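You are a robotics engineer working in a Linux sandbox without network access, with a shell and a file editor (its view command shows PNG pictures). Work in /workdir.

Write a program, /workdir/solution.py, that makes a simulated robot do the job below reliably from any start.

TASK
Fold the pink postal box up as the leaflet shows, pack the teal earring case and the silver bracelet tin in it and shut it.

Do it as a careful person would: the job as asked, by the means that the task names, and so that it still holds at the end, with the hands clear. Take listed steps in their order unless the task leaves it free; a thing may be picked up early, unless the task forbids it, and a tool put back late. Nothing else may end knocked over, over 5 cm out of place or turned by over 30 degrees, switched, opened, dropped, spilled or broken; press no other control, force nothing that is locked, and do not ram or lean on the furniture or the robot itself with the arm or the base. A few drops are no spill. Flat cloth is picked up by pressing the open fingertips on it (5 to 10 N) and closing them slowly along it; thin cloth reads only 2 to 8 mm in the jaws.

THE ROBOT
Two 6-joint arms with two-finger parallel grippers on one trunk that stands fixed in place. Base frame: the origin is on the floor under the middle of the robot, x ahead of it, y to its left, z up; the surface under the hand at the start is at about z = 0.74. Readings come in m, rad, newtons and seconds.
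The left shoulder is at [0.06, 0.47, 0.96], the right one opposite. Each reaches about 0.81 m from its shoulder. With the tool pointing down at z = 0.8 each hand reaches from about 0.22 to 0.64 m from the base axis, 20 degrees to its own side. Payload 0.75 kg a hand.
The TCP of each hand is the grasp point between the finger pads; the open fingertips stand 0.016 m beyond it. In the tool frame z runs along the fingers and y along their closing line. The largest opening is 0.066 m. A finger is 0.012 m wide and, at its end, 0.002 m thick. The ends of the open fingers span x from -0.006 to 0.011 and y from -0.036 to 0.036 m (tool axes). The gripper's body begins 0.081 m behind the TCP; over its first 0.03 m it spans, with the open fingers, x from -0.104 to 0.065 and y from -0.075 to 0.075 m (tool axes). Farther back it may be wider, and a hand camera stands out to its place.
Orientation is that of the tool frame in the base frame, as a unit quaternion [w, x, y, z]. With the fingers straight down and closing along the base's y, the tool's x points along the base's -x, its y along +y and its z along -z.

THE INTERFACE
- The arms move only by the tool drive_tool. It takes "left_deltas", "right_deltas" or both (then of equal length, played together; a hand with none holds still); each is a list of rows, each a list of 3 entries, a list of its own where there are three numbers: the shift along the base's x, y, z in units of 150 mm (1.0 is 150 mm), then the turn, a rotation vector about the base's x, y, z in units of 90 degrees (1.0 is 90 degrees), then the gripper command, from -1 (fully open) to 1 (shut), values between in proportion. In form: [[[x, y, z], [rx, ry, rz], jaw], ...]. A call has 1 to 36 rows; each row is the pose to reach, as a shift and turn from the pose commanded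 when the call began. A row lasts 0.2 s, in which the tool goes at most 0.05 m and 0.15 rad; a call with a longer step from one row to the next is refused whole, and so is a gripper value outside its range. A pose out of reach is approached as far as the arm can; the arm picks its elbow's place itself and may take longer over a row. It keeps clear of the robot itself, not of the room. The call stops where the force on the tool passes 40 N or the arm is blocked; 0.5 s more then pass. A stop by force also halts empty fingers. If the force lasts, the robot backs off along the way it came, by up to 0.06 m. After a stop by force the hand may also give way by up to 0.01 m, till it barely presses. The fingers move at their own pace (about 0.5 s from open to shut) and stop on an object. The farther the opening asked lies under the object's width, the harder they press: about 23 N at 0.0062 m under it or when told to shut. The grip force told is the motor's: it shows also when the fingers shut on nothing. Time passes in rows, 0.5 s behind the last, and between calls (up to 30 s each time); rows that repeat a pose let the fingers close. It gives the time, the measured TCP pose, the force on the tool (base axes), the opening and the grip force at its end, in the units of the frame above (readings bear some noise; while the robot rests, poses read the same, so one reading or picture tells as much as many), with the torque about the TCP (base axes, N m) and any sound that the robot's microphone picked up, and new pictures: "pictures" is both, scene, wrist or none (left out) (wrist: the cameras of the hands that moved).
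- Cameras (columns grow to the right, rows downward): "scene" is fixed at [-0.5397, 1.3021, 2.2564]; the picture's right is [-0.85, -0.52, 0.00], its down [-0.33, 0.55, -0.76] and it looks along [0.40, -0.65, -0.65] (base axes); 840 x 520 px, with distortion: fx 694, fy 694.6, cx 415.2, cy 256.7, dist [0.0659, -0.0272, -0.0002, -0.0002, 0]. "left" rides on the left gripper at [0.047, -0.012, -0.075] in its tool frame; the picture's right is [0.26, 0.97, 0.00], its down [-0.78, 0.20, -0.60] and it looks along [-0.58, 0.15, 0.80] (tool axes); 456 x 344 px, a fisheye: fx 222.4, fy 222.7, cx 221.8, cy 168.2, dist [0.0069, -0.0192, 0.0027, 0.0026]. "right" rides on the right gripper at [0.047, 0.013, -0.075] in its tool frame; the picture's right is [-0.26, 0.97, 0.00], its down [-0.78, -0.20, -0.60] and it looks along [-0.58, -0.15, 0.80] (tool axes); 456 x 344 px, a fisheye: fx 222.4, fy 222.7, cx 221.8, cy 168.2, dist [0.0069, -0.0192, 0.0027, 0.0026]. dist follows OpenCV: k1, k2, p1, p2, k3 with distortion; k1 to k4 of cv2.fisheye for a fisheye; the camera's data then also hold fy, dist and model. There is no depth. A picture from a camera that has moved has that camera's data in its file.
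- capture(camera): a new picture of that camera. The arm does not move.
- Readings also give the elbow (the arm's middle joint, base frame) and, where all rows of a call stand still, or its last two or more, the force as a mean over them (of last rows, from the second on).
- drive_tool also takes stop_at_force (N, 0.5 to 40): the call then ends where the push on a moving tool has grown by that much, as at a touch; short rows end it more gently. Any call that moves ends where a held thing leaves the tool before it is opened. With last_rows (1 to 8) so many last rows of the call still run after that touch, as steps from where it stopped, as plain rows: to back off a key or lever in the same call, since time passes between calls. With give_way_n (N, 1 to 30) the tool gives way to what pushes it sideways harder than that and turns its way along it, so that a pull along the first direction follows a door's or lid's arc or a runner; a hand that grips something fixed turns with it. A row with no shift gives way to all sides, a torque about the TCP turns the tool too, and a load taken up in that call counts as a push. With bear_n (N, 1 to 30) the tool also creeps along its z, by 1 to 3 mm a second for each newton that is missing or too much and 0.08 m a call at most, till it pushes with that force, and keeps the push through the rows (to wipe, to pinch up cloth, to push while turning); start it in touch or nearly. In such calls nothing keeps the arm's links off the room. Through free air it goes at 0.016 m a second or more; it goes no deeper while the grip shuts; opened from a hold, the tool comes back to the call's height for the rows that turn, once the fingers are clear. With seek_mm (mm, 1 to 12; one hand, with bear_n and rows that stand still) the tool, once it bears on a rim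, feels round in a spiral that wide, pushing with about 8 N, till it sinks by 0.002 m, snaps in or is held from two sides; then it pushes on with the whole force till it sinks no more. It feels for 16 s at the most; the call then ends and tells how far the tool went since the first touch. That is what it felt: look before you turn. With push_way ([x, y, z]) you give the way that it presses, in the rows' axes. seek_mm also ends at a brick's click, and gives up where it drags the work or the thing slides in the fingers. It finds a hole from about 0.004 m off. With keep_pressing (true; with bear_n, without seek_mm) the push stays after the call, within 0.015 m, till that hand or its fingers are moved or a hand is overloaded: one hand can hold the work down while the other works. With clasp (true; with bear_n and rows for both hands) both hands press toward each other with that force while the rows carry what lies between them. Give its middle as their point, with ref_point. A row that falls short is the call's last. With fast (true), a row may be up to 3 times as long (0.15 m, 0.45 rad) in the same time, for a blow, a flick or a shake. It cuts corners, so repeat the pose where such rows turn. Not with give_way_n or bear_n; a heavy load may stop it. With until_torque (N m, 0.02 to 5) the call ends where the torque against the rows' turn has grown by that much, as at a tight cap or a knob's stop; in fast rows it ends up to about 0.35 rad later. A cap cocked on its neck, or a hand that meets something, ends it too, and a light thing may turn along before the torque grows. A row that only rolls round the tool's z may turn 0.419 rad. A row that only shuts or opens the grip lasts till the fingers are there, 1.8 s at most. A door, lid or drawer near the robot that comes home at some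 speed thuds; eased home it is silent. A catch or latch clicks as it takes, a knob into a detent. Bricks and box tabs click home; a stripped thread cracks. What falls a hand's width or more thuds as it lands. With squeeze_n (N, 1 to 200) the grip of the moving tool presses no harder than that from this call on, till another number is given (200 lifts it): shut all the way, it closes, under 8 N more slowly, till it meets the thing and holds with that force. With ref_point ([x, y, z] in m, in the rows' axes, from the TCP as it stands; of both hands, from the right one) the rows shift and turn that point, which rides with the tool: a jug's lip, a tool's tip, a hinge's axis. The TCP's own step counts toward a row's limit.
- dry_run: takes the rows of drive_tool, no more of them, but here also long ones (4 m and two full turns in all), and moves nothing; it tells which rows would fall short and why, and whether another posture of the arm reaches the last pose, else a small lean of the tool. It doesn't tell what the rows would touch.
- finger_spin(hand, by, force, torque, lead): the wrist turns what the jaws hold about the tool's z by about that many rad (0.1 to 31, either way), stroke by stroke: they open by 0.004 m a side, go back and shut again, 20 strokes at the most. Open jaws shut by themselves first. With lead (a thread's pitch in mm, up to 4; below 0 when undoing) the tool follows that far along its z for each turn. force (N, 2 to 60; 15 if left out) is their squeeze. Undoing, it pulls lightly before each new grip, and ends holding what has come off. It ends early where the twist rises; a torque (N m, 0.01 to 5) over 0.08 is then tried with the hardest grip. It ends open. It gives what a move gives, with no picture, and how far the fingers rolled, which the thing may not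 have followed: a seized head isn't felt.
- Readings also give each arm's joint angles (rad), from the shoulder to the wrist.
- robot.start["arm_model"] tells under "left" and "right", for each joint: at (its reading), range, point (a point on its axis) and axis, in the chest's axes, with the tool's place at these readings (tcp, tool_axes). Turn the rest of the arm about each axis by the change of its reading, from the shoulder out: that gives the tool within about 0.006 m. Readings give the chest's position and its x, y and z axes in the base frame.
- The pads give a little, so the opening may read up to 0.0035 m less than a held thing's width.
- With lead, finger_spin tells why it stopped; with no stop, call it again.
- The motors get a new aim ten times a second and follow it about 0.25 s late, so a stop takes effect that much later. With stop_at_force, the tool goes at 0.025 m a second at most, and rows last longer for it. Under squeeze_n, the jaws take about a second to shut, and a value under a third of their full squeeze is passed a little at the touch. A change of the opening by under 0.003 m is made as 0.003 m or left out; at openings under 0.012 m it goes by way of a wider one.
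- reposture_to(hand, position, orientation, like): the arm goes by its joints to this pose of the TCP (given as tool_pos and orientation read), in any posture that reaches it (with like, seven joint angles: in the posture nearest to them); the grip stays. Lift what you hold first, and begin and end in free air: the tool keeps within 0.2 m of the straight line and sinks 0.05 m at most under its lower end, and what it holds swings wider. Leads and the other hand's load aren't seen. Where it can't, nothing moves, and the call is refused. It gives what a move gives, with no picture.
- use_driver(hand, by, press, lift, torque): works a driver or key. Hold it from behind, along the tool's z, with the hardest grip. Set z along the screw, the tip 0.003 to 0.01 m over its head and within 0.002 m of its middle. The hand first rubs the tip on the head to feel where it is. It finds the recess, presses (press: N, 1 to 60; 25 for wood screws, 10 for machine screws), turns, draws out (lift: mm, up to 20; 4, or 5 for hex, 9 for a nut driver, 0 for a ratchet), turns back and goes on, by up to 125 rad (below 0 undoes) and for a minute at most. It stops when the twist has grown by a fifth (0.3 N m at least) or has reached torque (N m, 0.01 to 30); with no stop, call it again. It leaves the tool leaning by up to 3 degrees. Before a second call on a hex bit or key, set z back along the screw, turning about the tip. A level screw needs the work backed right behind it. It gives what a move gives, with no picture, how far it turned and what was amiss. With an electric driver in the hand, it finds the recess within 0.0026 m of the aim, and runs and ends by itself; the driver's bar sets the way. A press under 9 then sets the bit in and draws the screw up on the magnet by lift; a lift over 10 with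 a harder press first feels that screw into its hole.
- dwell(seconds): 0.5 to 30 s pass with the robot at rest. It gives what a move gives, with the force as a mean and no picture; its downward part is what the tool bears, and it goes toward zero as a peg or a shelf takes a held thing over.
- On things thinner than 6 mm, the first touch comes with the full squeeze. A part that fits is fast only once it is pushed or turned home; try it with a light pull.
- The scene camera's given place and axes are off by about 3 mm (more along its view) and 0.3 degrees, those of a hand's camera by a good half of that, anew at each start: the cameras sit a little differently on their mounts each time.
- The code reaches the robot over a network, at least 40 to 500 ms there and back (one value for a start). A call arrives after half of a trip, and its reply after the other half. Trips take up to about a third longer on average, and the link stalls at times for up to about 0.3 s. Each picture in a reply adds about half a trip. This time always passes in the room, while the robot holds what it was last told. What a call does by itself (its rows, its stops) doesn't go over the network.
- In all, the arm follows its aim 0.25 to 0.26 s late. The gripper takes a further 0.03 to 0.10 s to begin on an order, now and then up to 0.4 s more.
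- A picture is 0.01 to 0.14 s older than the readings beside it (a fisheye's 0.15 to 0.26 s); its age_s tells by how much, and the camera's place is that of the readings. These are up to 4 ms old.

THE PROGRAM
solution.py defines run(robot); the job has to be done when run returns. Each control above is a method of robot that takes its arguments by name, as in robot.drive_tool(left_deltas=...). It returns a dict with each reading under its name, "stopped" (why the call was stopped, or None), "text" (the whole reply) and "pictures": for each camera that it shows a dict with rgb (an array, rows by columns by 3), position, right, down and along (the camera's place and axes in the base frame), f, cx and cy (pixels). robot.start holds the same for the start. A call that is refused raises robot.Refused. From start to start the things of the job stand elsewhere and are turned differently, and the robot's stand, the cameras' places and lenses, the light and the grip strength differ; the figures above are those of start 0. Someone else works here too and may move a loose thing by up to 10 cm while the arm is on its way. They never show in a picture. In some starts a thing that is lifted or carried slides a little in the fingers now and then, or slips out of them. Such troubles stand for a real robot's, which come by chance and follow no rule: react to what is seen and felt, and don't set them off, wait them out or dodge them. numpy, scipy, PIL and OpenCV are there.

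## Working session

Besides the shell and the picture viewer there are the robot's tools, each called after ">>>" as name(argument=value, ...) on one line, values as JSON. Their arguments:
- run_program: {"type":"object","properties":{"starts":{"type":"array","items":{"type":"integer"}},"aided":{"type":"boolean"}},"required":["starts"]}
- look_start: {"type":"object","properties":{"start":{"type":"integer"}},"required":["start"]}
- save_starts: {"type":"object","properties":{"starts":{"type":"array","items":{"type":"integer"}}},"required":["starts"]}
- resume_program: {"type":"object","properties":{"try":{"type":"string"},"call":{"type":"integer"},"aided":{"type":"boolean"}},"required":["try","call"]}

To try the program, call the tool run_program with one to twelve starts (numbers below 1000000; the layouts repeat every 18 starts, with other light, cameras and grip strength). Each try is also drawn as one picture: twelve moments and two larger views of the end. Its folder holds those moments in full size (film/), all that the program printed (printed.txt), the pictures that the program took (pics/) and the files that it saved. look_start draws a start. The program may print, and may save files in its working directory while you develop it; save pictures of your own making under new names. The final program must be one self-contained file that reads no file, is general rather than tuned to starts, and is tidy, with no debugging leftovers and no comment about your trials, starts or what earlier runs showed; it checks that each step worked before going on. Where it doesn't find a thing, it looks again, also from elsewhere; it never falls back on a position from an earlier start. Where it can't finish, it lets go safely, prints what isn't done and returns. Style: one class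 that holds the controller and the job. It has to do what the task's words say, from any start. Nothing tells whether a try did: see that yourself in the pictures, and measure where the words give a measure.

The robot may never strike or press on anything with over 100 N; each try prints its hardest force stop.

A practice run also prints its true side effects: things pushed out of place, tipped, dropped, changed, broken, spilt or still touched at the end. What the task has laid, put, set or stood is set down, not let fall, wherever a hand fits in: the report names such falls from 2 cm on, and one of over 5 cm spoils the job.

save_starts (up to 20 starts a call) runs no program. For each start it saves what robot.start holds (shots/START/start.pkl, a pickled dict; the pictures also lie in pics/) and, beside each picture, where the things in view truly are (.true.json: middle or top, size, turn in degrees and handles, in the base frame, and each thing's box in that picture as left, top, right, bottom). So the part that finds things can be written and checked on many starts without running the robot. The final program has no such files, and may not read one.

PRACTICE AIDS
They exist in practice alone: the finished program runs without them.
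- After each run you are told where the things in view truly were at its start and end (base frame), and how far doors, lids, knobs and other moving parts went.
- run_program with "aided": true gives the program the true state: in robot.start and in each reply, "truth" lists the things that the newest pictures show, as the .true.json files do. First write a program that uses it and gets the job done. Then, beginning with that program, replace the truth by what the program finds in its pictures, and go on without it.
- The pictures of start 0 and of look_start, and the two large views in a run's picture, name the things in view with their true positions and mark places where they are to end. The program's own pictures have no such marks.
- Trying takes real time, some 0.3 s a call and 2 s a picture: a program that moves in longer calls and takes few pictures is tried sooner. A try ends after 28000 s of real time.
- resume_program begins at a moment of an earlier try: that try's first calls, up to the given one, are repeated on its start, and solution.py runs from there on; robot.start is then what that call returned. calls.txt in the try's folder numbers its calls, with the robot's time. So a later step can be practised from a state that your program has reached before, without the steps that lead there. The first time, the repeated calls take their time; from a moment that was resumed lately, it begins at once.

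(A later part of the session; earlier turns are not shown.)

```bash
cd /workdir && cat src/a_head.py src/b_arm.py src/c_plan.py
```

```text
"""Fold the pink postal box, pack the earring case and the bracelet tin, and shut it.

Box frame: origin under the middle of the floor, x along the long side, y toward the lid, z up.
"""
import re
from collections import namedtuple
from contextlib import suppress
from functools import partial
from itertools import product

import cv2
import numpy as np
from scipy.optimize import least_squares
from scipy.spatial import ConvexHull
from scipy.spatial.transform import Rotation

MM = 1e-3
EX, EY, EZ = np.eye(3)
TABLE = .74
CARD = 2.9 * MM
LEAFLET, LEAFLET_LEAN = (.42, .297), np.radians(27)
DESK, PAD = (.8, 1.2), (.1, .18, .008)
PLATFORM = np.array([-1, -.62, .785]), np.array([.18, .62, .835])       # the robot's, that the arms stand on
ARM_FOOT = np.array([-.1, -.1, -.13]), np.array([.1, .1, .04])             # from the shoulder
ITEM_WIDTH, ITEM_HEIGHT = .056, .018
BERTH = .03                                                                # from the box's middle to a packed item's

HANDS = ('left', 'right')
OTHER = {'left': 'right', 'right': 'left'}
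SIDE = {'left': -1, 'right': 1}
JOINTS = [0, 1, 3, 4, 5, 6]
UPPER, BEND, FORE, HAND = .3059, .1959, .3001, .1997
TIP, OPEN = .016, .066
STIFF = np.array([100, 265, 227, 35, 45, 20.])       # N m / rad
BAND = np.array([4.5, 13, 9.3, 3, 3, 4.5]) * 1e-3    # rad that friction lets a joint trail
PARK = np.array([.2, -.37, 1.88, 0, 1.63, .2])
CALIB_DOUBT = np.r_[[.02] * 3, [.04] * 3, .02, .02, [.002] * 3, [.005] * 3, [.0012] * 3, [.003] * 3]
DOWN = np.diag([-1., 1, -1])

# The hand as balls: x, y, z, radius (mm, tool frame) and the finger that each rides on.
BALLS = np.array(
    [(x, s * y, z, r, s) for s in (1, -1) for x, y, z, r in (
        (4.5, 2, 10, 4), (0, 4, -3, 5), (9, 4, -3, 5), (-6, 9, -20, 8), (13, 9, -20, 8),
        (-12, 13, -38, 10), (17, 13, -38, 10), (-16, 15, -57, 12), (19, 15, -57, 12))]
    + [(x, y, -94, 21, 0) for x in (-17, 9) for y in (-56, -28, 0, 28, 56)]
    + [(53, 0, -85, 21, 0), (-85, 0, -120, 33, 0), (-48, 0, -128, 20, 0),
       (-3, 0, -132, 38, 0), (0, 0, -168, 38, 0), (0, 0, -200, 44, 0)], float) * [MM, MM, MM, MM, 1]

RAIL = np.array([(x, y, -81) for x in (-38, 30) for y in (-75, 75)]) * MM      # corners of the fingers' rail

# Corners of a finger (tool frame, y from its pad).
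FINGER = np.array([(x, y, z) for z, xs, thick in ((16, (-1, 10), 2), (-57, (-22, 24), 25), (-75, (-22, 24), 40))
                   for x in xs for y in (0, thick)]) * MM

# Panels of the blank (mm): parent, a point of the crease, the way out from it, and the outline.
PANELS = {
    'floor': (None, (0, -61.5), (0, 1), [(-86.5, -61.5), (86.5, -61.5), (86.5, 61.5), (-86.5, 61.5)]),
    'front': ('floor', (0, -61.5), (0, -1), [(86.5, -61.5), (-86.5, -61.5), (-86.5, -119.4), (86.5, -119.4)]),
    'top': ('front', (0, -119.4), (0, -1), [(83.5, -119.4), (-83.5, -119.4), (-83.5, -126.3), (83.5, -126.3)]),
    'inner': ('top', (0, -126.3), (0, -1), [(83.5, -126.3), (-83.5, -126.3), (-82, -182.5), (82, -182.5)]),
    'back': ('floor', (0, 61.5), (0, 1), [(-86.5, 61.5), (86.5, 61.5), (86.5, 119.5), (-86.5, 119.5)]),
    'lid': ('back', (0, 119.5), (0, 1), [(-82.3, 119.5), (82.3, 119.5), (82.3, 232.8), (-82.3, 232.8)]),
    'flap': ('lid', (0, 232.8), (0, 1), [(-78, 232.8), (78, 232.8), (66, 283), (-66, 283)]),
    **{name + mark: (parent + mark * (parent == 'side'), (s * x, y), (s * u, v), [(s * a, b) for a, b in outline][::s])
       for s, mark in ((1, '+'), (-1, '-')) for name, parent, (x, y), (u, v), outline in (
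           ('side', 'floor', (86.5, 0), (1, 0), [(86.5, -58.2), (144.5, -58.2), (144.5, 58.2), (86.5, 58.2)]),
           ('front ear', 'side', (116, -58.2), (0, -1), [(143, -58.2), (89, -58.2), (89, -117), (134, -117), (143, -103)]),
           ('back ear', 'side', (116, 58.2), (0, 1), [(89, 58.2), (143, 58.2), (143, 103), (134, 117), (89, 117)]),
           ('wing', 'lid', (82.3, 176.5), (1, 0),
            [(82.3, 125), (86, 126), (100, 134), (115, 151), (126, 174), (131, 195), (131, 210), (82.3, 229)]))}}
FLOOR_BACK = [(x, y, (y - 25) ** 2 / 400) for x in (-20, 0, 20) for y in (15, 25, 35)]
WALL_TOP = [(x, -56.5, 0) for x in (-65, -45, 45, 65)]
ROLLED = dict.fromkeys(('front', 'top', 'inner', 'side+', 'side-', 'front ear+', 'front ear-'), 89.6)


Fit = namedtuple('Fit', 'box angles cameras score share count info misfits')
Task = namedtuple('Task', 'paths costs widths picks hands coupling presses sweep', defaults=[HANDS, None, False, ()])
Load = namedtuple('Load', 'hand name source grip')
Plan = namedtuple('Plan', 'cost hand path others')


class Stuck(Exception):
    """The job cannot go on."""


def unit(v):
    return np.asarray(v, float) / np.linalg.norm(v, axis=-1, keepdims=True)


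def rot(v):
    v = np.asarray(v, float)
    return cv2.Rodrigues(v)[0] if v.ndim == 1 else Rotation.from_rotvec(v).as_matrix()


def turn(axis, degrees):
    return rot(np.multiply.outer(np.radians(degrees), axis))


def pose(p=(0, 0, 0), R=np.eye(3)):
    T = np.zeros(np.broadcast_shapes(np.shape(p)[:-1], np.shape(R)[:-2]) + (4, 4))
    T[..., :3, :3], T[..., :3, 3], T[..., 3, 3] = R, p, 1
    return T


def inv(T):
    return pose(-T[:3, :3].T @ T[:3, 3], T[:3, :3].T)


def apply(T, P):
    return np.asarray(P) @ np.swapaxes(T[..., :3, :3], -1, -2) + (T[..., :3, 3] if np.ndim(P) == 1 else T[..., None, :3, 3])


def nudge(x):
    return pose(x[:3], rot(x[3:]))


def gap(A, B):
    return np.r_[A[:3, 3] - B[:3, 3], Rotation.from_matrix(A[:3, :3] @ B[:3, :3].T).as_rotvec()]


def shifted(T, d):
    return pose(T[:3, 3] + d[:3], rot(d[3:]) @ T[:3, :3])


def raised(T, height):
    return pose(T[..., :3, 3] + EZ * height, T[..., :3, :3])


def heading(T):
    return np.arctan2(T[1, 0], T[0, 0])


def slid(T, steps=np.zeros(3)):
    """The pose laid flat on the table and moved by steps of x, y and yaw."""
    return pose(steps * [1, 1, 0] + [*T[:2, 3], TABLE], rot((steps[..., 2:] + heading(T)) * EZ))


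def by_tip(P, R, y=0.):
    """Tool pose that has the lower corner of the fingertip at tool y on the point P."""
    x = (4.5 - 5.5 * np.tanh(8 * R[..., 2, 0])) * MM
    return pose(P - R[..., 0] * x[..., None] - R[..., 1] * np.asarray(y)[..., None] - R[..., 2] * TIP, R)


def crease(name):
    """Frame of a panel in the flat blank: x out from its crease, y along it."""
    _, point, out, _ = PANELS[name]
    u = np.r_[out, 0.]
    return pose(np.r_[np.array(point) * MM, CARD / 2], np.column_stack([u, np.cross(EZ, u), EZ]))


NAMES = list(PANELS)
CREASES = {name: crease(name) for name in PANELS}
OUTLINES = {name: apply(inv(CREASES[name]), np.c_[np.array(p[3]) * MM, np.zeros(len(p[3]))])[:, :2]
            for name, p in PANELS.items()}
LINKS = {name: inv(CREASES[p[0]]) @ CREASES[name] for name, p in PANELS.items() if p[0]}


def panel_frames(angles):
    """Frames of all panels in the box frame, for fold angles in degrees."""
    frames = {'floor': CREASES['floor']}
    for name, link in LINKS.items():
        frames[name] = frames[PANELS[name][0]] @ link @ pose(R=rot(-EY * np.radians(angles.get(name, 0))))
    return frames


def box_distance(P, low, high):
    """Signed distance from points to a block that is square to the axes."""
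    d = np.maximum(low - P, P - high)
    return np.sqrt((np.maximum(d, 0) ** 2).sum(-1)) + np.minimum(d.max(-1), 0)


def hand_balls(T, width):
    return apply(T, BALLS[:, :3] + np.multiply.outer(np.asarray(width) / 2, BALLS[:, 4:] * EY))


def card_clearance(P, r, angles):
    """Least distance of balls (box frame) from the table and the panels that stand up."""
    d = P[..., 2] - CARD
    for name, frame in panel_frames(angles).items():
        if frame[2, 2] < .999 or frame[2, 3] > CARD:
            low, high = np.r_[OUTLINES[name].min(0), -CARD / 2], np.r_[OUTLINES[name].max(0), CARD / 2]
            d = np.minimum(d, box_distance(apply(inv(frame), P), low, high))
    return (d - r).min(-1)


def apart(A, ra, B, rb):
    """Least distances between each of the sets of balls A and each of B."""
    flat, ra, out = np.float32(B).reshape(-1, 3), np.float32(ra)[:, None], []
    for a in np.float32(A):
        d2 = (a * a).sum(1)[:, None] + (flat * flat).sum(1) - 2 * a @ flat.T
        out.append(((np.sqrt(np.maximum(d2, 0)) - ra).min(0).reshape(len(B), -1) - rb).min(1))
    return np.array(out)


class Stroke:
    """The family of hand poses that work across one crease; 'pick' narrows it down to one."""

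    def __init__(self, frame, stations, ramps, leans=range(-45, 46, 15)):
        self.frame, self.pick, self.offset, self.ramp, self.width = frame, slice(None), np.zeros(2), 0., OPEN / MM
        self.grid = np.array(list(product(stations, ramps, leans, (1, -1))), float)
        station, ramp, lean, _ = self.grid.T
        self.costs = ((ramp - ramps[0]) / 12) ** 2 + (lean / 45) ** 2 + ((station - np.mean(stations)) / 80) ** 2

    @property
    def y(self):
        return self.grid[self.pick, 3] * self.width * MM / 2

    def at(self, out, up, ramp=None, width=None, push=(0, 0), finger=1, station=0., depth=0.):
        """Way with the tip of the outer (1) or inner (-1) finger at a place, in mm from the crease."""
        (place, own, lean, flip), width = self.grid[self.pick].T, self.width if width is None else width
        R = turn(EY, own + (self.ramp if ramp is None else ramp)) @ turn(EZ, -90 * flip) @ DOWN @ turn(EY, -lean * flip)
        P = np.stack(np.broadcast_arrays(out + self.offset[0], place + station, up + self.offset[1]), -1) + depth * R[..., 2]
        T = self.frame @ by_tip(P * MM, R, finger * flip * width * MM / 2)
        return T, width * MM, self.frame[:3, :3] @ (push[0], 0, push[1])

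    def arc(self, angle, radius, inward=0., along=0., lower=0.):
        """Way on a circle round the crease, with a push toward the crease and along the circle."""
        c, s = np.cos(np.radians(angle)), np.sin(np.radians(angle))
        return self.at(radius * c, radius * s - lower, push=(-inward * c - along * s, -inward * s + along * c))


class BoxPacker:
    def __init__(self, robot):
        self.robot, self.now = robot, robot.start
        chest, model = np.array(self.now['chest position']), robot.start['arm_model']
        self.shoulder = {h: chest + model[h]['point'][1] for h in HANDS}
        self.limits = np.array(model['right']['range'])[JOINTS]
        self.bounds = np.maximum(self.limits[:, 0] + .02, [-9, -9, BEND + .3, -9, .15, -9]), self.limits[:, 1] - .02
        self.mount = {h: inv(self.reading(h)) @ camera_pose(self.now['pictures'][h]) for h in HANDS}
        self.cmd = {h: self.reading(h) for h in HANDS}       # pose last sent to the robot
        self.aim = {h: self.joints(h) for h in HANDS}        # joint angles that it was meant to give
        self.width = {h: OPEN for h in HANDS}
        self.push = {h: np.zeros(3) for h in HANDS}
        self.bias = {h: np.zeros(6) for h in HANDS}
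        self.lag = {h: np.zeros(6) for h in HANDS}
        self.calib = {h: np.zeros(20) for h in HANDS}        # joint offsets, sag, arm's foot, camera's seat
        self.held = {h: False for h in HANDS}                # whether a hand holds the box down
        self.load, self.clicks = None, 0
        self.sightings, self.lens, self.blocks, self.desk, self.pad = [], {}, {}, None, None
        self.items, self.packed = {}, {}                     # poses in the base frame; in the box frame once packed
        self.box, self.angles = pose(), {name: 0. for name in LINKS}
        self.loose = {}                                      # creases worked since they were seen: least and most angle
        self.former = dict(self.angles)                      # the angles before the step in hand
        self.locked = {}                                     # creases that the tabs hold, and their angles
        self.peaks = {}                                      # how far creases were bent over
        self.mishaps = {h: [] for h in HANDS}                # poses (box frame) in which the step in hand went wrong

    # ---------------------------------------------------------------- kinematics

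    def call(self, name, **args):
        try:
            reply = getattr(self.robot, name)(**args)
        except self.robot.Refused as refusal:
            raise Stuck(f'refused: {refusal}') from None
        if 'left_tool_pos' in reply:
            self.now = reply
        self.clicks += sum(line.count('click') for line in reply['text'].splitlines() if 'heard' in line)
        return reply

    def reading(self, h):
        q = self.now[h + '_orientation']
        return pose(self.now[h + '_tool_pos'], Rotation.from_quat([*q[1:], q[0]]).as_matrix())

    def joints(self, h):
        return np.array(self.now[h + '_joint angles'])[JOINTS]

    def fk(self, h, q):
        s = SIDE[h]
        Rz = rot(EZ * s * q[0])
        a, b = q[1] + BEND, q[1] + q[2]
        wrist = Rz @ [UPPER * np.sin(a) + FORE * np.sin(b), 0, UPPER * np.cos(a) + FORE * np.cos(b)]
        R = Rz @ rot(EY * b) @ rot(EZ * s * q[3]) @ rot(EY * q[4]) @ rot(EZ * s * q[5])
        return pose(self.shoulder[h] + wrist + HAND * R[:, 2], R)

    def ik(self, h, T):
        """Joint angles for an array of poses; the elbow stops at straight where they are too far."""
        w = T[..., :3, 3] - HAND * T[..., :3, 2] - self.shoulder[h]
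        c = np.clip(((w * w).sum(-1) - UPPER ** 2 - FORE ** 2) / (2 * UPPER * FORE), -1, 1)
        elbow = np.arccos(c)
        a = np.arctan2(np.hypot(w[..., 0], w[..., 1]), w[..., 2]) - np.arctan2(FORE * np.sin(elbow), UPPER + FORE * c)
        yaw = np.arctan2(w[..., 1], w[..., 0])
        cy, sy, cb, sb = np.cos(yaw), np.sin(yaw), np.cos(a + elbow), np.sin(a + elbow)
        forearm = np.stack([cy * cb, sy * cb, -sb, -sy, cy, 0 * cy, cy * sb, sy * sb, cb], -1)
        W = forearm.reshape(yaw.shape + (3, 3)) @ T[..., :3, :3]
        s = SIDE[h]
        return np.stack([s * yaw, a - BEND, elbow + BEND, s * np.arctan2(W[..., 1, 2], W[..., 0, 2]),
                         np.arccos(np.clip(W[..., 2, 2], -1, 1)), s * np.arctan2(W[..., 2, 1], -W[..., 2, 0])], -1)

    def jacobian(self, h, q):
        """Motion of the fingertips per joint, a row each."""
        tip = apply(self.fk(h, q), EZ * TIP)
        return np.array([apply(self.fk(h, q + 1e-4 * e), EZ * TIP) - tip for e in np.eye(6)]) / 1e-4

    def true_pose(self, h, q, c=None):
        c = self.calib[h] if c is None else c
        reach = UPPER * np.sin(q[1] + BEND) + FORE * np.sin(q[1] + q[2])
        sag = np.array([0, c[6] * (reach - .5), c[7] * (np.sin(q[1] + q[2]) - .8), 0, 0, 0])
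        S = pose(self.shoulder[h])
        return S @ nudge(c[8:14]) @ inv(S) @ self.fk(h, q + c[:6] + sag)

    def tool(self, h):
        """Where the tool truly is now."""
        q = self.joints(h)
        return shifted(self.true_pose(h, q), gap(self.reading(h), self.fk(h, q)))

    def solve(self, h, T):
        """Joint readings at which the tool truly is at T."""
        q = self.ik(h, T)
        for _ in range(2):
            q = self.ik(h, shifted(T, gap(self.fk(h, q), self.true_pose(h, q))))
< truncated lines 311-378 >
                raise Stuck(stopped)
            elif last:
                return reply
            else:
                tracks = {h: rows[n:] or rows[-1:] for h, rows in tracks.items()}

    def line(self, h, ways, speed):
        """Steps along straight lines through ways of (true pose, opening, push)."""
        steps, q, last = [], self.aim[h], (self.true_pose(h, self.aim[h]), self.width[h], self.push[h])
        for T, width, push in ways:
            d = gap(T, last[0])
            n = int(max(np.linalg.norm(d[:3]) / (speed * .2), np.linalg.norm(d[3:]) / min(.12, speed * 2),
                        abs(width - last[1]) / (speed * .4))) + 1
            for t in np.arange(1, n + 1) / n:
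                q = self.nearest(h, shifted(last[0], d * t), q)
                steps.append((q, last[1] + t * (width - last[1]), last[2] + t * (push - last[2])))
            last = T, width, push
        return steps

    def follow(self, h, ways, speed=.08, rest=2, **options):
        steps = self.line(h, ways, speed)
        return self.play({h: steps + steps[-1:] * rest}, **options)

    def move(self, h, T, speed=.08, width=None, push=(0, 0, 0), **options):
        return self.follow(h, [(T, self.width[h] if width is None else width, np.array(push, float))], speed, **options)

    def swing(self, h, postures, width=None):
        """Steps through postures by the joints."""
        qs = [self.aim[h]]
        for q in postures:
            q0 = qs[-1]
            n = int((np.abs(q - q0) / [.12, .12, .12, .14, .14, .2]).max()) + 2
            qs += [q0 + (q - q0) * (1 - np.cos(np.pi * i / n)) / 2 for i in range(1, n + 1)]
        steps = [(q, self.width[h] if width is None else width, np.zeros(3)) for q in qs[1:]]
        return steps + steps[-1:] * 2

    def command(self, poses):
        """Go to both hands' commanded poses by the robot's own means, which makes them known; a stop voids both."""
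        for _ in range(6):
            for h, T in poses.items():
                if self.call('reposture_to', hand=h, position=T[:3, 3].tolist(), like=np.insert(self.ik(h, T), 2, 0).tolist(),
                             orientation=np.roll(Rotation.from_matrix(T[:3, :3]).as_quat(), 1).tolist())['stopped']:
                    self.cmd = {h: self.reading(h) for h in HANDS}
                    break
                self.cmd[h] = T
            else:
                return
        raise Stuck('the arms keep stopping')

    def sync(self, postures):
        for h, q in postures.items():
            self.aim[h], self.lag[h], self.bias[h], self.push[h] = q, np.zeros(6), np.zeros(6), np.zeros(3)
        self.command({h: self.fk(h, q + self.sag(q)) for h, q in postures.items()})

    def settle(self, h, tol=1 * MM, tries=2):
        """In free air: correct what the arm is still off its aim."""
        q = self.aim[h]
        for _ in range(tries):
            if np.linalg.norm(gap(self.fk(h, q), self.reading(h))[:3]) < tol:
                break
            at = self.ik(h, self.reading(h))
            self.bias[h] = np.clip(self.bias[h] + (q - at) * np.abs(self.lag[h] / BAND), -.02, .02)
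            self.aim[h] = at
            self.play({h: [(q, self.width[h], np.zeros(3))] * 3})
        if np.linalg.norm(gap(self.fk(h, q), self.reading(h))[:3]) > 8 * MM:
            raise Stuck('the hand does not get to its place')


    # ---------------------------------------------------------------- planning

    def balls(self, h, T, width):
        """Middles and radii of the balls that stand for hand and forearm at an array of poses."""
        hand, q = hand_balls(T, width), self.ik(h, T)
        yaw, a = SIDE[h] * q[..., 0], q[..., 1] + BEND
        elbow = self.shoulder[h] + UPPER * np.stack([np.cos(yaw) * np.sin(a), np.sin(yaw) * np.sin(a), np.cos(a)], -1)
        wrist = hand[..., -1:, :]
        forearm = wrist + np.array([[.18], [.36], [.55]]) * (elbow[..., None, :] - wrist)
        return np.concatenate([hand, forearm], -2), np.r_[BALLS[:, 3], .04, .04, .04]

    def room_clearance(self, P, r):
        """Least distance of the balls from the robot's platform, the arms' feet and the things that stand about."""
        d = np.minimum(box_distance(P, *PLATFORM), box_distance(np.abs(P) - self.shoulder['left'], *ARM_FOOT)) - .012
        for T, low, high in self.blocks.values():
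            d = np.minimum(d, box_distance(apply(inv(T), P), low, high))
        return (d - r).min(-1)

    def off_desk(self, P):
        """How far points lie outside the desk, as far as that is known."""
        return np.maximum(0, (P[..., :2] @ self.desk[:, :2].T + self.desk[:, 2]).max(-1))

    def posture_cost(self, q):
        """Zero for easy postures; grows toward full stretch, a straight wrist and the joints' ends."""
        room = (np.minimum(q - self.limits[:, 0], self.limits[:, 1] - q) * [1, 2.5, 1, 1, 1, 1]).min(-1)
        return (np.maximum(0, .95 - q[..., 2]) / .3) ** 4 + (np.maximum(0, .7 - q[..., 4]) / .2) ** 4 \
            + (np.maximum(0, .35 - room) / .15) ** 4

    def task(self, paths, costs, widths, states, touching):
        """Of N paths of K poses (box frame), those that keep clear of the card in its K states.
        Balls nearer to the tip than 'touching' may meet it."""
        far, picks = BALLS[:, 2] < TIP - touching, np.arange(len(paths))
        P, card = hand_balls(paths, widths)[..., far, :], np.ones(len(paths))
        costs = costs + (np.maximum(0, .02 - apply(paths, RAIL)[..., 2].min((1, 2))) / .005) ** 2
        for k, state in enumerate(states):
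            card = np.minimum(card, card_clearance(P[picks, k % len(widths)], BALLS[far, 3], {**self.angles, **state}))
            total = costs[picks] + (np.maximum(0, .006 - card) / .005) ** 2
            picks, card, total = (a[total < total.min() + 6] for a in (picks, card, total))
        return Task(paths[picks], total, widths, picks)

    def holds(self, spots, states=({},), height=CARD):
        """Ways to press the shut fingers down on the card at spots (x, y in mm, cost)."""
        grid = np.array(list(product(range(len(spots)), (10, 22, 34, 44, 54), range(0, 360, 20), range(0, 360, 45))))
        spot = np.array(spots, float)[grid[:, 0]]
        R = turn(EZ, grid[:, 2]) @ turn(-EY, grid[:, 1]) @ DOWN @ turn(EZ, grid[:, 3])
        T = by_tip(np.c_[spot[:, :2] * MM, np.full(len(spot), height)], R)
        return self.task(T[:, None], spot[:, 2] + (grid[:, 1] / 55) ** 2, np.zeros(1), states, .012)._replace(presses=True)

    def stretch(self, h, box, task):
        """What each path asks of the arm. Pressing beside the desk costs extra, so does card that would
        swing into something, and so do poses that went wrong."""
        T = box @ task.paths
        q = self.ik(h, T)
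        cost = task.costs + self.posture_cost(q).max(1) + 100 * (np.abs(np.diff(q, axis=1)) > 2).any((1, 2))
        if task.presses:
            cost += (self.off_desk(apply(T[:, -1], EZ * TIP)) / .008) ** 2
        if len(task.sweep):
            cost += (max(0, .004 - self.room_clearance(apply(box, task.sweep), 0)) / .005) ** 2
        for U in self.mishaps[h]:
            cost += 2.5 * np.exp(-(((task.paths - U) * [1.6, 1.6, 1.6, 5]) ** 2).sum((2, 3)).min(1))
        return cost

    def ranked(self, h, box, task):
        """The task's paths that suit hand h, best first, and their costs."""
        cost = self.stretch(h, box, task)
        i = np.argsort(cost)[:900]
        room = self.room_clearance(*self.balls(h, box @ task.paths[i], task.widths)).min(1)
        cost = cost[i] + (np.maximum(0, .02 - room) / .01) ** 2
        return i[np.argsort(cost)], np.sort(cost)

    def crowding(self, h, T, widths, g, U, width):
        """Cost of hand h's N paths against hand g's M poses."""
        (A, ra), (B, rb) = self.balls(h, T, widths), self.balls(g, U, width)
        return (np.maximum(0, .035 - apart(A.reshape(len(A), -1, 3), np.tile(ra, A.shape[1]), B, rb)) / .01) ** 2

    def choose(self, box, task, *partners):
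        """The best hand and path for a task, with the other hand's paths for its parts in it."""
        plans = []
        for h in task.hands:
            (top, cost), g, others = (a[:40] for a in self.ranked(h, box, task)), OTHER[h], []
            for partner in partners if cost[0] < 20 else ():
                fair, other = (np.r_[a[:40], a[40:700:6]] for a in self.ranked(g, box, partner))
                total = other + (0 if partner.coupling is None else partner.coupling[top][:, fair]) \
                    + self.crowding(h, box @ task.paths[top], task.widths, g, box @ partner.paths[fair, -1], partner.widths[-1])
                cost, others = cost + total.min(1), others + [fair[total.argmin(1)]]
            i = cost.argmin()
            plans.append(Plan(cost[i], h, top[i], [picks[i] for picks in others]))
        return min(plans)

    def overhang(self, boxes):
        return self.off_desk(apply(boxes, oblong(0, .02, .12, .14))).max(1)

    def places(self):
        """Where the box has room, as steps (x, y, yaw), and what it costs to slide it there."""
        turns = np.radians(np.arange(-96, 97, 12)) if self.handles() else [0.]
        steps = np.array(list(product(np.arange(-.18, .19, .02), np.arange(-.3, .31, .03), turns)))
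        boxes = slid(self.box, steps)
        cost = 1.5 + np.hypot(*steps[:, :2].T) / .2 + np.abs(steps[:, 2]) / 1.2 + (self.overhang(boxes) / .012) ** 2
        fair = cost < 6
        fair[fair] = self.room_clearance(apply(boxes[fair], outline_points(self.angles)), 0) > .015
        return steps[fair], cost[fair]

    def way(self, step):
        """Poses through which the box gets to a step, on a bow if the straight way is blocked."""
        t, rim = np.linspace(0, 1, 9)[:, None], outline_points(self.angles)
        least = min(.015, self.room_clearance(apply(self.box, rim), 0) - .002)
        for bow in [0] + [size * direction for size in (.025, .05) for direction in CIRCLE[::3]]:
            boxes = slid(self.box, t * step + 4 * t * (1 - t) * bow)
            if self.room_clearance(apply(boxes, rim), 0).min() > least and self.overhang(boxes[1:]).max() < .03:
                return boxes
        return None

    def better_place(self, limit, task, partners):
        """The way to a place where the task costs less than the limit, the way counted."""
        few = [t._replace(paths=t.paths[i], costs=t.costs[i]) for t in (task, *partners)
               for i in [np.arange(len(t.costs))[::len(t.costs) // (250 // len(t.widths)) + 1]]]

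        def roughly(costs, step):
            return min(sum(costs(g, slid(self.box, step), t).min() for g, t in zip((h, OTHER[h], OTHER[h]), few)) for h in task.hands)

        steps, toll = self.places()
        guess = toll + [roughly(self.stretch, step) for step in steps]
        ways = {i: self.way(steps[i]) for i in np.argsort(guess)[:300] if guess[i] < limit + .5}
        likely = [i for i, way in ways.items() if way is not None]
        guess = toll[likely] + [roughly(lambda *args: self.ranked(*args)[1], steps[i]) for i in likely]
        excess, best = np.zeros(len(likely)), None
        for _ in range(min(24, len(likely))):
            k = np.argmin(guess + excess)
            if guess[k] + excess[k] > limit + .5:
                break
            i = likely[k]
            cost = toll[i] + self.choose(ways[i][-1], task, *partners).cost
            if cost < limit and self.choose(self.box, self.carrying(ways[i])).cost < 6:
                limit, best = cost, ways[i]
            excess = np.maximum(excess, min(cost - guess[k], 6) * np.exp(-(((steps[likely] - steps[i]) / [.05, .07, .3]) ** 2).sum(1)))
            excess[k] = np.inf
        return best

    def arrange(self, task, *partners):
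        """Plan a task; first slide the box to where the hands get at it well."""
        plan = self.choose(self.box, task, *partners)
        for _ in range(4):
            way = self.better_place(min(plan.cost, 14), task, partners) if plan.cost > max(3, 1 + 2 * len(partners)) else None
            if way is None:
                break
            self.slide(way)
            plan = self.choose(self.box, task, *partners)
        self.note('plan', plan)
        if plan.cost > 12:
            raise Stuck('no way for the hands to get at the box')
        return plan

    def route(self, h, goal, width=None):
        """Steps through free air to a posture, round the box and the other arm."""
        here, widest, g = self.aim[h], max(self.width[h], width or 0), OTHER[h]
        B, rb = self.balls(g, self.true_pose(g, self.aim[g])[None], self.width[g])

        def drawn(q, up, back):
            A = self.true_pose(h, q)
            return self.nearest(h, pose(EZ * up + back * unit((self.shoulder[h] - A[:3, 3]) * [1, 1, 0])) @ A, q)

        best = (np.inf,)
        for extra, via in enumerate([[]] + [[drawn(here, *d), drawn(goal, *d)] for d in ((.05, .03), (.1, .12), (.16, .05))]
                                    + [[drawn(here, .1, .03), PARK, drawn(goal, .1, .03)]]):
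            steps = self.swing(h, via + [goal], width)
            qs = np.array([step[0] for step in steps])
            P, r = self.balls(h, np.array([self.true_pose(h, q) for q in qs]), widest)
            d = np.array([self.room_clearance(P, r), card_clearance(apply(inv(self.box), P), r, self.angles) - .03 * bool(self.load),
                          apart(P, r, B, rb)[:, 0] - .01])
            lack = np.minimum(np.minimum(d[:, 0], d[:, -1]), .025) - d.min(1)
            cost = .2 * extra + (max(0, lack.max()) / .008) ** 2 + 10 * (qs[:, 4].min() < .35)
            if cost < best[0]:
                best = cost, steps
            if best[0] < .2 * extra + .2:
                break
        self.note('route', best[0])
        return best[1]

    def travel(self, h, T, width=None, **options):
        self.let_go(h)
        g = OTHER[h]
        if not self.push[g].any() and self.crowding(h, raised(T, np.array([[0], [-.07]]))[None], self.width[h], g, self.tool(g)[None], self.width[g])[0, 0] > .3:
            self.park(g)
        return self.play({h: self.route(h, self.solve(h, T), width)}, **options)

    def park(self, h):
        self.let_go(h)
        if np.abs(self.aim[h] - PARK).max() > .1:
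            self.play({h: self.route(h, PARK)})

    def let_go(self, h):
        if self.held[h]:
            self.held[h] = False
            T = self.true_pose(h, self.aim[h])
            self.follow(h, [(raised(T, up), 0., np.zeros(3)) for up in (.002, .012, .08)], rest=0)

    def hold(self, h, U, force):
        """Press the box on the table with the shut fingers, at a pose in the box frame."""
        self.travel(h, raised(self.box @ U, .08), 0., pictures='wrist')
        self.look(h)
        T = self.box @ U
        self.move(h, raised(T, .008))
        self.settle(h, 2 * MM)
        self.follow(h, [(T, 0., np.zeros(3))] * 2 + [(T, 0., -force * EZ)], .03, 3)
        self.held[h] = True
```

```bash
cd /workdir && sed -n 84,162p src/b_arm.py
```

```text
    def solve(self, h, T):
        """Joint readings at which the tool truly is at T."""
        q = self.ik(h, T)
        for _ in range(2):
            q = self.ik(h, shifted(T, gap(self.fk(h, q), self.true_pose(h, q))))
        return q

    def nearest(self, h, T, start):
        """The posture for T that follows on another. Near a joint's end or a straight wrist, the orientation gives."""
        def errors(q):
            return np.r_[gap(self.true_pose(h, q) @ pose(EZ * TIP), T @ pose(EZ * TIP)) / np.repeat([.001, .03], 3), 3 * (q - start)]

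        q, (low, high) = self.solve(h, T), self.bounds + np.array([[.06], [-.06]])
        if (np.abs(q - start) < 1.5).all() and (np.clip(q, low, high) == q).all():
            return q
        return least_squares(errors, np.clip(start, low + .01, high - .01), bounds=(low, high), max_nfev=20).x

    @staticmethod
    def sag(q):
        """The command beyond q that bears the arm's weight."""
        b = q[1] + q[2]
        hand = np.sin(b) * np.cos(q[4]) + np.cos(b) * np.sin(q[4]) * np.cos(q[3])
        shoulder = .042 * UPPER * np.sin(q[1] + BEND) + .0135 * np.sin(b) + .004 * hand
        return -np.array([0, shoulder, .0095 * np.sin(b) + .002 * hand, 0, .004 * hand, 0])

    # ---------------------------------------------------------------- motion

    def rows_for(self, h, steps):
        """Commands that lead through steps of (joints, opening, push) in spite of sag and friction."""
        rows, last = [], self.cmd[h]
        for i, (q, width, push) in enumerate(steps):
            step = q - self.aim[h]
            share = np.clip(np.abs(step) / .002, 0, 1)
            self.lag[h] = self.lag[h] * (1 - share) + share * np.sign(step) * BAND
            resting = i == len(steps) - 1 and i > 1 and steps[i - 2][0] is q
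            load = self.jacobian(h, q) @ push / STIFF if push.any() else 0
            T = self.fk(h, np.clip(q + self.lag[h] * (not resting) + self.sag(q) + self.bias[h] + load, *self.bounds))
            d = gap(T, last)
            n = int(max(np.linalg.norm(d[:3]) / .049, np.linalg.norm(d[3:]) / .147)) + 1
            rows += [(shifted(last, d * j / n), width) for j in range(1, n + 1)]
            last, self.aim[h], self.push[h] = T, q, push
        return rows

    def send(self, tracks, **options):
        """One call that plays rows of (commanded pose, opening)."""
        for h, rows in tracks.items():
            deltas = [(gap(T, self.cmd[h]), width) for T, width in rows]
            options[h + '_deltas'] = [[(d[:3] / .15).tolist(), (d[3:] / (np.pi / 2)).tolist(),
                                       float(np.clip(1 - 2 * width / OPEN, -1, 1))] for d, width in deltas]
            self.cmd[h], self.width[h] = rows[-1]
        reply = self.call('drive_tool', **options)
        short = re.search(r'row (\d+):.*short by', reply['text'])
        if reply['stopped']:
            self.cmd = {h: self.reading(h) for h in HANDS}
        elif short:
            self.cmd.update({h: rows[int(short[1]) - 1][0] for h, rows in tracks.items()})
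            raise Stuck('the arm fell short')
        return reply

    def play(self, tracks, **options):
        """Drive one or both arms through their steps."""
        tracks = {h: self.rows_for(h, steps) for h, steps in tracks.items()}
        while True:
            n = min(36, max(map(len, tracks.values())))
            before, last = dict(self.cmd), all(len(rows) <= n for rows in tracks.values())
            reply = self.send({h: (rows + rows[-1:] * n)[:n] for h, rows in tracks.items()}, **(options if last else {}))
            stopped = reply['stopped'] or ''
            if 'left the tool' in stopped and not self.load:
                row = int(re.search(r'row (\d+)', stopped)[1])
                self.command({**{h: T for h, T in before.items() if h not in tracks},
                              **{h: rows[min(row, len(rows)) - 1][0] for h, rows in tracks.items()}})
                tracks = {h: rows[row:] or rows[-1:] for h, rows in tracks.items()}
            elif stopped:
                raise Stuck(stopped)
            elif last:
                return reply
            else:
                tracks = {h: rows[n:] or rows[-1:] for h, rows in tracks.items()}
```

```bash
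cd /workdir && cat src/d_fold.py
```

```text
    # ---------------------------------------------------------------- folding

    def run_stroke(self, h, ways, speed=.06, rest=2):
        """Follow ways of (pose, opening, push) that are given in the box frame."""
        return self.follow(h, [(self.box @ T, width, self.box[:3, :3] @ push) for T, width, push in ways], speed, rest)

    def stroke_task(self, stroke, ways, states, touching):
        rim = np.unique(np.concatenate([outline_points({**self.angles, **state}) for state in states]).round(3), axis=0)
        task = self.task(np.stack([way[0] for way in ways], 1), stroke.costs, np.array([way[1] for way in ways]), states, touching)
        return task._replace(sweep=rim[rim[:, 2] > .012])

    def begin(self, stroke, marks, states, touching, spots, force=22, askew=0., later=()):
        """Plan a stroke, hold the box down with one hand, and bring the other over the first mark.
        The plan leaves room for the holding hand's later tasks."""
        def above():
            T, *rest = marks[0]()
            return raised(T, .07), *rest

        task = self.stroke_task(stroke, [mark() for mark in [above, *marks]], states[:1] + states, touching)
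        holds = self.holds(spots, states)
        along = apply(inv(stroke.frame) @ holds.paths[:, 0], EZ * TIP)[:, 1] / MM
        coupling = askew * (np.float32(along - stroke.grid[task.picks, :1]) / 35) ** 2
        plan = self.arrange(task, holds._replace(coupling=coupling), *later)
        h, stroke.pick = plan.hand, task.picks[plan.path]
        self.note('stroke', stroke.grid[stroke.pick], holds.paths[plan.others[0], 0])
        self.hold(OTHER[h], holds.paths[plan.others[0], 0], force)
        T, width, _ = above()
        self.travel(h, self.box @ T, width, pictures='wrist')
        self.look(h)
        return h

    def peak(self, name, angle, goal, first):
        """How far to bend a crease over: a second time by as much more as it sprang back too far."""
        return self.peaks[name] + np.clip((goal - angle) / .65, 0, 18) if name in self.peaks else first

    def bent(self, *names):
        return sum(self.angles[name] for name in names)

    def handles(self):
        """The walls that the box can be taken by."""
        return ['front'] if self.locked else [name for name in ('side+', 'side-') if self.angles[name] > 70]

    def carrying(self, way):
        """The task of sliding the box along a way: by a wall that stands or, while it is flat, under a fingertip."""
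        strokes = {wall: Stroke(CREASES[wall], (-30, 0, 30), (0, 10, -10)) for wall in self.handles()}
        ways = [stroke.at(-3.4 if wall == 'front' else 35 / np.tan(np.radians(self.angles[wall])), 42, finger=0, depth=16)[0]
                for wall, stroke in strokes.items()]
        grips = self.task(np.concatenate(ways)[:, None], np.concatenate([stroke.costs for stroke in strokes.values()]),
                          np.array([.04]), [{}], .06) if ways else self.holds([(0, 30, 0)])
        return grips._replace(paths=inv(way[0]) @ way @ grips.paths, widths=np.resize(grips.widths, len(way)))

    def slide(self, way):
        task = self.carrying(way)
        plan = self.choose(self.box, task)
        h, path = plan.hand, task.paths[plan.path]
        self.note('slide', plan, gap(way[-1], way[0])[[0, 1, 5]])
        self.park(OTHER[h])
        if self.handles():
            self.travel(h, self.box @ raised(path[0], .06), .04, pictures='wrist')
            self.look(h)
            self.move(h, self.box @ path[0])
            self.settle(h, 2 * MM)
            self.move(h, self.box @ path[0], .1, 0., rest=4)
            path = raised(self.box @ path, .002)
            self.follow(h, [(T, 0., np.zeros(3)) for T in path], .07)
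            self.box = way[-1]
            self.follow(h, [(T, .04, np.zeros(3)) for T in (path[-1], path[-1], raised(path[-1], .07))], .1)
        else:
            self.hold(h, path[0], 10)
            self.follow(h, [(T, 0., -10 * EZ) for T in self.box @ path], .05)
            self.box = way[-1]
        self.inspect(.012)

    def tip(self, h, stroke):
        """Where the working fingertip is, in mm out from the stroke's crease and up."""
        T = inv(self.box @ stroke.frame) @ self.tool(h)
        return (T[:3, 3] - by_tip(np.zeros(3), T[:3, :3], stroke.y)[:3, 3])[::2] / MM

    def lift_edge(self, h, stroke, edge, peak, room, force):
        """Set a fingertip down beside the edge of flat card, push on that edge and take it up by friction."""
        stroke.offset = np.zeros(2)
        self.run_stroke(h, [stroke.at(edge + room, 8)])
        self.settle(h)
        self.run_stroke(h, [stroke.at(edge + room, -1.5), stroke.at(edge + room, -1.5, push=(0, -4))], .02, 3)
        stroke.offset[1] = np.clip(self.tip(h, stroke)[1] + 1.5, -2.5, 2.5)
        self.run_stroke(h, [stroke.at(edge, -1.5, push=(-force, -2))], .01, 3)
        stroke.offset[0] = np.clip(self.tip(h, stroke)[0] + 1 - edge, -4, 4)
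        self.note('edge', stroke.offset.round(1), force)
        self.run_stroke(h, [stroke.arc(a, edge, force + a / 30, min(a / 6, 2.2), 1.5) for a in np.linspace(0, peak, 16)], .04, 0)
        self.show('lift', h, stroke.y)
        self.run_stroke(h, [stroke.arc(peak, edge + 20), stroke.arc(20, edge + 24)])

    def prise(self, h, stroke, names, length, peak):
        """Lift flat card till it stays up far enough for a finger to get under it."""
        for room, force, more in ((5, 9, 0), (8, 12, 3), (5, 7, 6), (7, 10, 10)):
            if self.bent(*names) < 12:
                self.loose.update({name: (0, 60 / len(names)) for name in names})
                self.angles.update({name: peak / 3 / len(names) for name in names})
                self.lift_edge(h, stroke, length, peak + more, room, force)
                self.look(h)
        if self.bent(*names) < 12:
            raise Stuck('the card does not come up')

    def fold_flap(self, name, stations, spots, goal, first):
        """Fold a flap over so far that it springs back to the goal."""
        length, start = OUTLINES[name][:, 0].max() / MM, self.angles[name]
        stroke, peak = Stroke(CREASES[name], stations, (10, 17, 3)), self.peak(name, start, goal, first)
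        angles = np.maximum([0, 45, 90, (90 + peak) / 2, peak], start - 42)
        h = self.begin(stroke, [lambda a=a: stroke.arc(a, length - 12 * (a > angles[0])) for a in angles],
                       [{name: max(a, start)} for a in angles], .08, spots, 26, len(stations) > 1)
        self.prise(h, stroke, [name], length, 75)
        low = max(self.angles[name] - 42, 3)
        self.loose.update({name: (0, 110)}, **{ear: (-45, 0) for ear in LINKS if PANELS[ear][0] == name and 'ear' in ear})
        self.run_stroke(h, [stroke.arc(low, length + 12)])
        self.run_stroke(h, [stroke.arc(low + a, length - under) for a, under in ((0, 3), (10, 7), (22, 11), (36, 15))], .04, 0)
        over, lead = [stroke.arc(a, length - 12) for a in np.linspace(low + 47, peak, 8)], 0
        self.run_stroke(h, over, .08, 6)
        for _ in range(6):
            out, up = self.tip(h, stroke) - stroke.offset
            reached = np.degrees(np.arctan2(up, out)) % 360 + 1.5
            self.note('reached', round(reached), round(lead), fmt(self.now[h + '_contact_force']))
            self.show('over', h, stroke.y)
            if reached > peak - 1.5 or lead == 30 or np.linalg.norm(self.now[h + '_contact_force']) > 22:
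                break
            lead = min(lead + .9 * (peak - reached), lead + 8, 30)
            self.run_stroke(h, [stroke.arc(peak + lead, length - 12)], .08, 6)
        if reached < peak - 3:
            self.call('dwell', seconds=20)      # a crease also sets with time
        self.peaks[name], self.angles[name] = reached, goal
        self.run_stroke(h, [stroke.arc(peak + lead, length - 12)] * 8 + over[::-1] + [stroke.arc(50, length + 20), stroke.arc(70, length + 60)], .12, 0)

    def fold_ear(self, name, goal, first):
        """Grip an ear from above and turn it about its crease till it lies on its side wall."""
        wall = PANELS[name][0]
        stroke = Stroke(panel_frames({**self.angles, name: 0})[name], (0,), (0,), (-24, -16, -8, 0, 8, 16))
        up = np.sign(stroke.frame[2, 1])

        def grip(angle, width=0., height=0., side=self.angles[wall]):
            _, _, lean, flip = stroke.grid[stroke.pick].T
            R = turn(EZ, up * lean) @ turn(EX, 90 * up) @ turn(EZ, 90 + 90 * flip)
            T = pose(np.array([40, up * (8 + height), 0]) * MM - R @ np.array([4.5 * MM, 0, TIP]), R)
            return panel_frames({wall: side, name: angle})[name] @ T, width * MM, np.zeros(3)

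        start = self.angles[name]
        peak = self.peak(name, start, goal, first)
        marks = np.linspace(start, peak, 6)
        h = self.begin(stroke, [lambda a=a: grip(a, 36 * (a == start)) for a in marks] + [lambda: grip(goal, 20, 60)],
                       [{name: a} for a in [*marks, goal]], .06, [(x, y, 0) for x in (-50, -25, 0, 25, 50) for y in (-30, 0, 30)], 16)
        self.loose[name] = (start, 110)
        self.run_stroke(h, [grip(start, 36, 30), grip(start, 36)], .1)
        self.settle(h, 2 * MM)
        self.run_stroke(h, [grip(start)], .1, 4)
        self.show('grip', h)
        over = [grip(a, side=min(self.angles[wall], 88)) for a in np.linspace(start, peak, 12)]
        self.run_stroke(h, over[:7], .1, 0)
        for _ in range(2):
            self.run_stroke(h, over[7:], .1, 10)
            self.show('over', h)
            self.run_stroke(h, over[:6:-1], .1, 0)
        self.peaks[name], self.angles[name] = peak, goal
        self.run_stroke(h, [grip(goal + 4, side=93)], .1)
        self.run_stroke(h, [grip(goal + 4, 20, up, 91) for up in (0, 60)], .1, 0)

    def lift_inner(self):
        """Lift the inner wall's edge off the table; it bends at the two creases of the wall's top."""
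        stroke = Stroke(CREASES['top'] @ pose(3.5 * MM * EX), (-8, 0, 8), (10, 17, 3))
        h = self.begin(stroke, [lambda a=a: stroke.arc(a, 59.6) for a in (0, 66)], [{}, {'top': 66}], .08, FLOOR_BACK, 26, 1)
        self.prise(h, stroke, ['top', 'inner'], 59.6, 66)

    def presses(self):
        """Ways to press on the front wall's top; the soft arm is commanded well below it."""
        task = self.holds(WALL_TOP, [ROLLED], .062)
        return task._replace(paths=np.concatenate([raised(task.paths, -.05), task.paths], 1), widths=np.zeros(2))

    @staticmethod
    def front_stroke():
        """Poses across the front wall in which a leaning finger's flank stays between the side walls."""
        stroke = Stroke(CREASES['front'], (-30, -15, 0, 15, 30), (0,), (-30, -20, -10, 0, 10, 20, 30))
        stroke.costs += (np.maximum(0, np.abs(stroke.grid[:, 0] + 1.85 * stroke.grid[:, 2]) - 76) / 6) ** 2
        return stroke

    def roll_front(self):
        """Push the front wall upright, roll the inner wall over the ears and pinch it to the slots."""
        stroke = self.front_stroke()

        def behind(angle, radius, ramp, width):
            """Way with the inner fingertip on a circle round the front wall's crease."""
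            return stroke.at(radius * np.cos(np.radians(angle)), radius * np.sin(np.radians(angle)), ramp, width, finger=-1)

        if self.bent('front', 'top', 'inner') < 85:
            bent = self.bent('top', 'inner')
            low, reach = max(self.angles['front'] + bent / 2 - 9, 2), 120 * np.cos(np.radians(bent + 15) / 2) - 13
            lead = [partial(behind, *p) for p in ((low, reach + 30, 37, 0), (low + 1, reach + 11, 37, 0), (low + 8, reach + 4, 39, 0))]
            lead += [partial(behind, a, reach, 44, np.clip(a - 30, 0, 54)) for a in np.linspace(low + 20, 100, 7)]
            lead += [partial(stroke.at, -29, 90, 42, 54, finger=-1)]
            states, marks = [{}, {'front': 50}, {'front': 90}], lead[:1] + lead[5::4]
        else:
            lead = [partial(stroke.at, *p) for p in ((115, 30, 45, 56), (52, 29, 45, 58), (42, 31, 45, 52), (33, 36, 45, 46), (18, 45, 42, 48))]
            states, marks = [{}, {'front': 55}, {'front': 60}], lead[:1] + lead[1::2]
        roll = [partial(stroke.at, *p) for p in ((2, 47, 35, 54), (2, 48, 35, 39), (2, 52, 38, 26), (2, 43, 36, 25, (0, -6)),
                                                 (2, 35, 35, 25, (0, -8)), (2, 24, 18, 28), (2, 8, 0, 28))]
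        states += [{'front': 90, 'top': top, 'inner': inner} for top, inner in ((25, 45), (45, 45), (90, 45), (90, 70))]
        presses = self.presses()
        h = self.begin(stroke, marks + roll[::2], states, .085, FLOOR_BACK, later=[presses])
        self.loose.update(front=(0, 90), inner=(10, 90), top=(10, 90))
        self.run_stroke(h, [lead[0]()])
        self.settle(h, 2 * MM)
        for way in lead[1:] + roll:
            self.run_stroke(h, [way()], .05, 1)
            self.show('roll', h, stroke.y)
        self.lock_tabs(h, stroke, presses)

    def pinch_front(self):
        """Take up an inner wall that stays rolled in but is not locked."""
        stroke, presses = self.front_stroke(), self.presses()
        marks = [partial(stroke.at, 14, up, 0, 40) for up in (45, 10)]
        h = self.begin(stroke, marks, [{}, {}], .085, FLOOR_BACK, later=[presses])
        self.run_stroke(h, [mark() for mark in marks])
        self.lock_tabs(h, stroke, presses)

    def lock_tabs(self, h, stroke, presses):
        """Hand h pinches the inner wall to the front wall; the other presses on their top till both tabs click."""
        g = OTHER[h]
        self.loose = {}
        self.angles.update(ROLLED)
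        for width in (7, 0, 0):
            if self.now[h + '_grip_width'] > .0105:
                self.run_stroke(h, [stroke.at(2, 8, 0, 24), stroke.at(-3.4, 15, 0, width, (0, 3))], .03, 4)
                self.show('pinch', h)
        self.run_stroke(h, [stroke.at(-3.4, 14, 0, self.width[h] / MM)], .03, 3)
        if self.now[h + '_grip_width'] < .012:
            here = Task((inv(self.box) @ self.tool(h))[None, None], np.zeros(1), np.full(1, .01), None, [h])
            plan = self.choose(self.box, here, presses)
            U = presses.paths[plan.others[0], -1]
            self.note('stroke', [plan.cost], U)
            self.let_go(g)
            self.push[h] = -EZ / 2
            self.travel(g, raised(self.box @ U, .06), 0., pictures='wrist')
            self.look(g)
            for shift in (0, 2, -2):
                T = self.box @ pose(shift * MM * EY) @ U
                self.move(g, raised(T, .008))
                self.settle(g)
                for forces in ((6, 11), (15,), (20,)):
                    if self.bear_down(g, T, forces) and self.clicks < 2:      # sweep the tabs across the slots
                        self.run_stroke(h, [stroke.at(-3.4, 14, 0, 15 * (self.width[h] < .01))], .1, 4)
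                self.bear_down(g, T, (15, 25))
                self.follow(g, [(raised(T, up), 0., np.zeros(3)) for up in (.002, .012)], .05)
                if self.clicks > 1:
                    break
            self.move(g, raised(T, .08))
        if self.clicks > 1:
            self.locked = ROLLED
        else:
            self.loose.update(front=(40, 90), inner=(10, 90), top=(10, 90))
        self.run_stroke(h, [stroke.at(*p) for p in ((4, 16, 0, 28), (4, 32, 2, 52), (6, 46, 19, 60), (30, 50, 40, 66), (70, 60, 40, 66), (90, 110, 30, 66))], .07, 0)

    def bear_down(self, h, T, forces):
        """Press harder and harder till the tabs are home; False if the finger slips off."""
        for force in forces:
            if self.clicks < 2 and np.linalg.norm(self.now[h + '_contact_force']) < 30 and self.tool(h)[2, 3] > T[2, 3] - .007:
                self.move(h, T, .02, push=-force * EZ)
                self.show('pinch', h)
        return self.tool(h)[2, 3] > T[2, 3] - .007

    def raise_back(self):
        """Grip the lid's flap and pull the back wall upright by it."""
        stroke = Stroke(CREASES['back'], (-20, 0, 20), (0,), (-25, -12, 0, 12, 25))
        flap = self.angles['flap']

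        def grip(back, width=0., up=0.):
            a, bent = np.radians(back), flap + 15 - back / 2
            return stroke.at(171.3 * np.cos(a), 171.3 * np.sin(a), 90 - back - bent, width, finger=0, depth=-16 - up)

        marks = (0, 30, 55, 78)
        h = self.begin(stroke, [lambda a=a: grip(a, 50 * (a == 0)) for a in marks], [{'back': a} for a in marks], .08,
                       [(x, y, 0) for x in (-30, 0, 30) for y in (-10, 10)], 16)
        self.loose.update(back=(0, 50), lid=(0, 20), flap=(30, 70))
        self.run_stroke(h, [grip(0, 50, 45), grip(0, 50)], .1)
        self.settle(h, 2 * MM)
        self.run_stroke(h, [grip(0)], .1, 4)
        self.run_stroke(h, [grip(a) for a in np.linspace(0, 80, 12)], .08, 8)
        self.show('up', h)
        self.run_stroke(h, [grip(a) for a in np.linspace(70, 38, 4)], .08, 0)
        self.run_stroke(h, [grip(38, 30), grip(38, 30, 60)], .1, 0)
        self.angles['back'] = 28.
```

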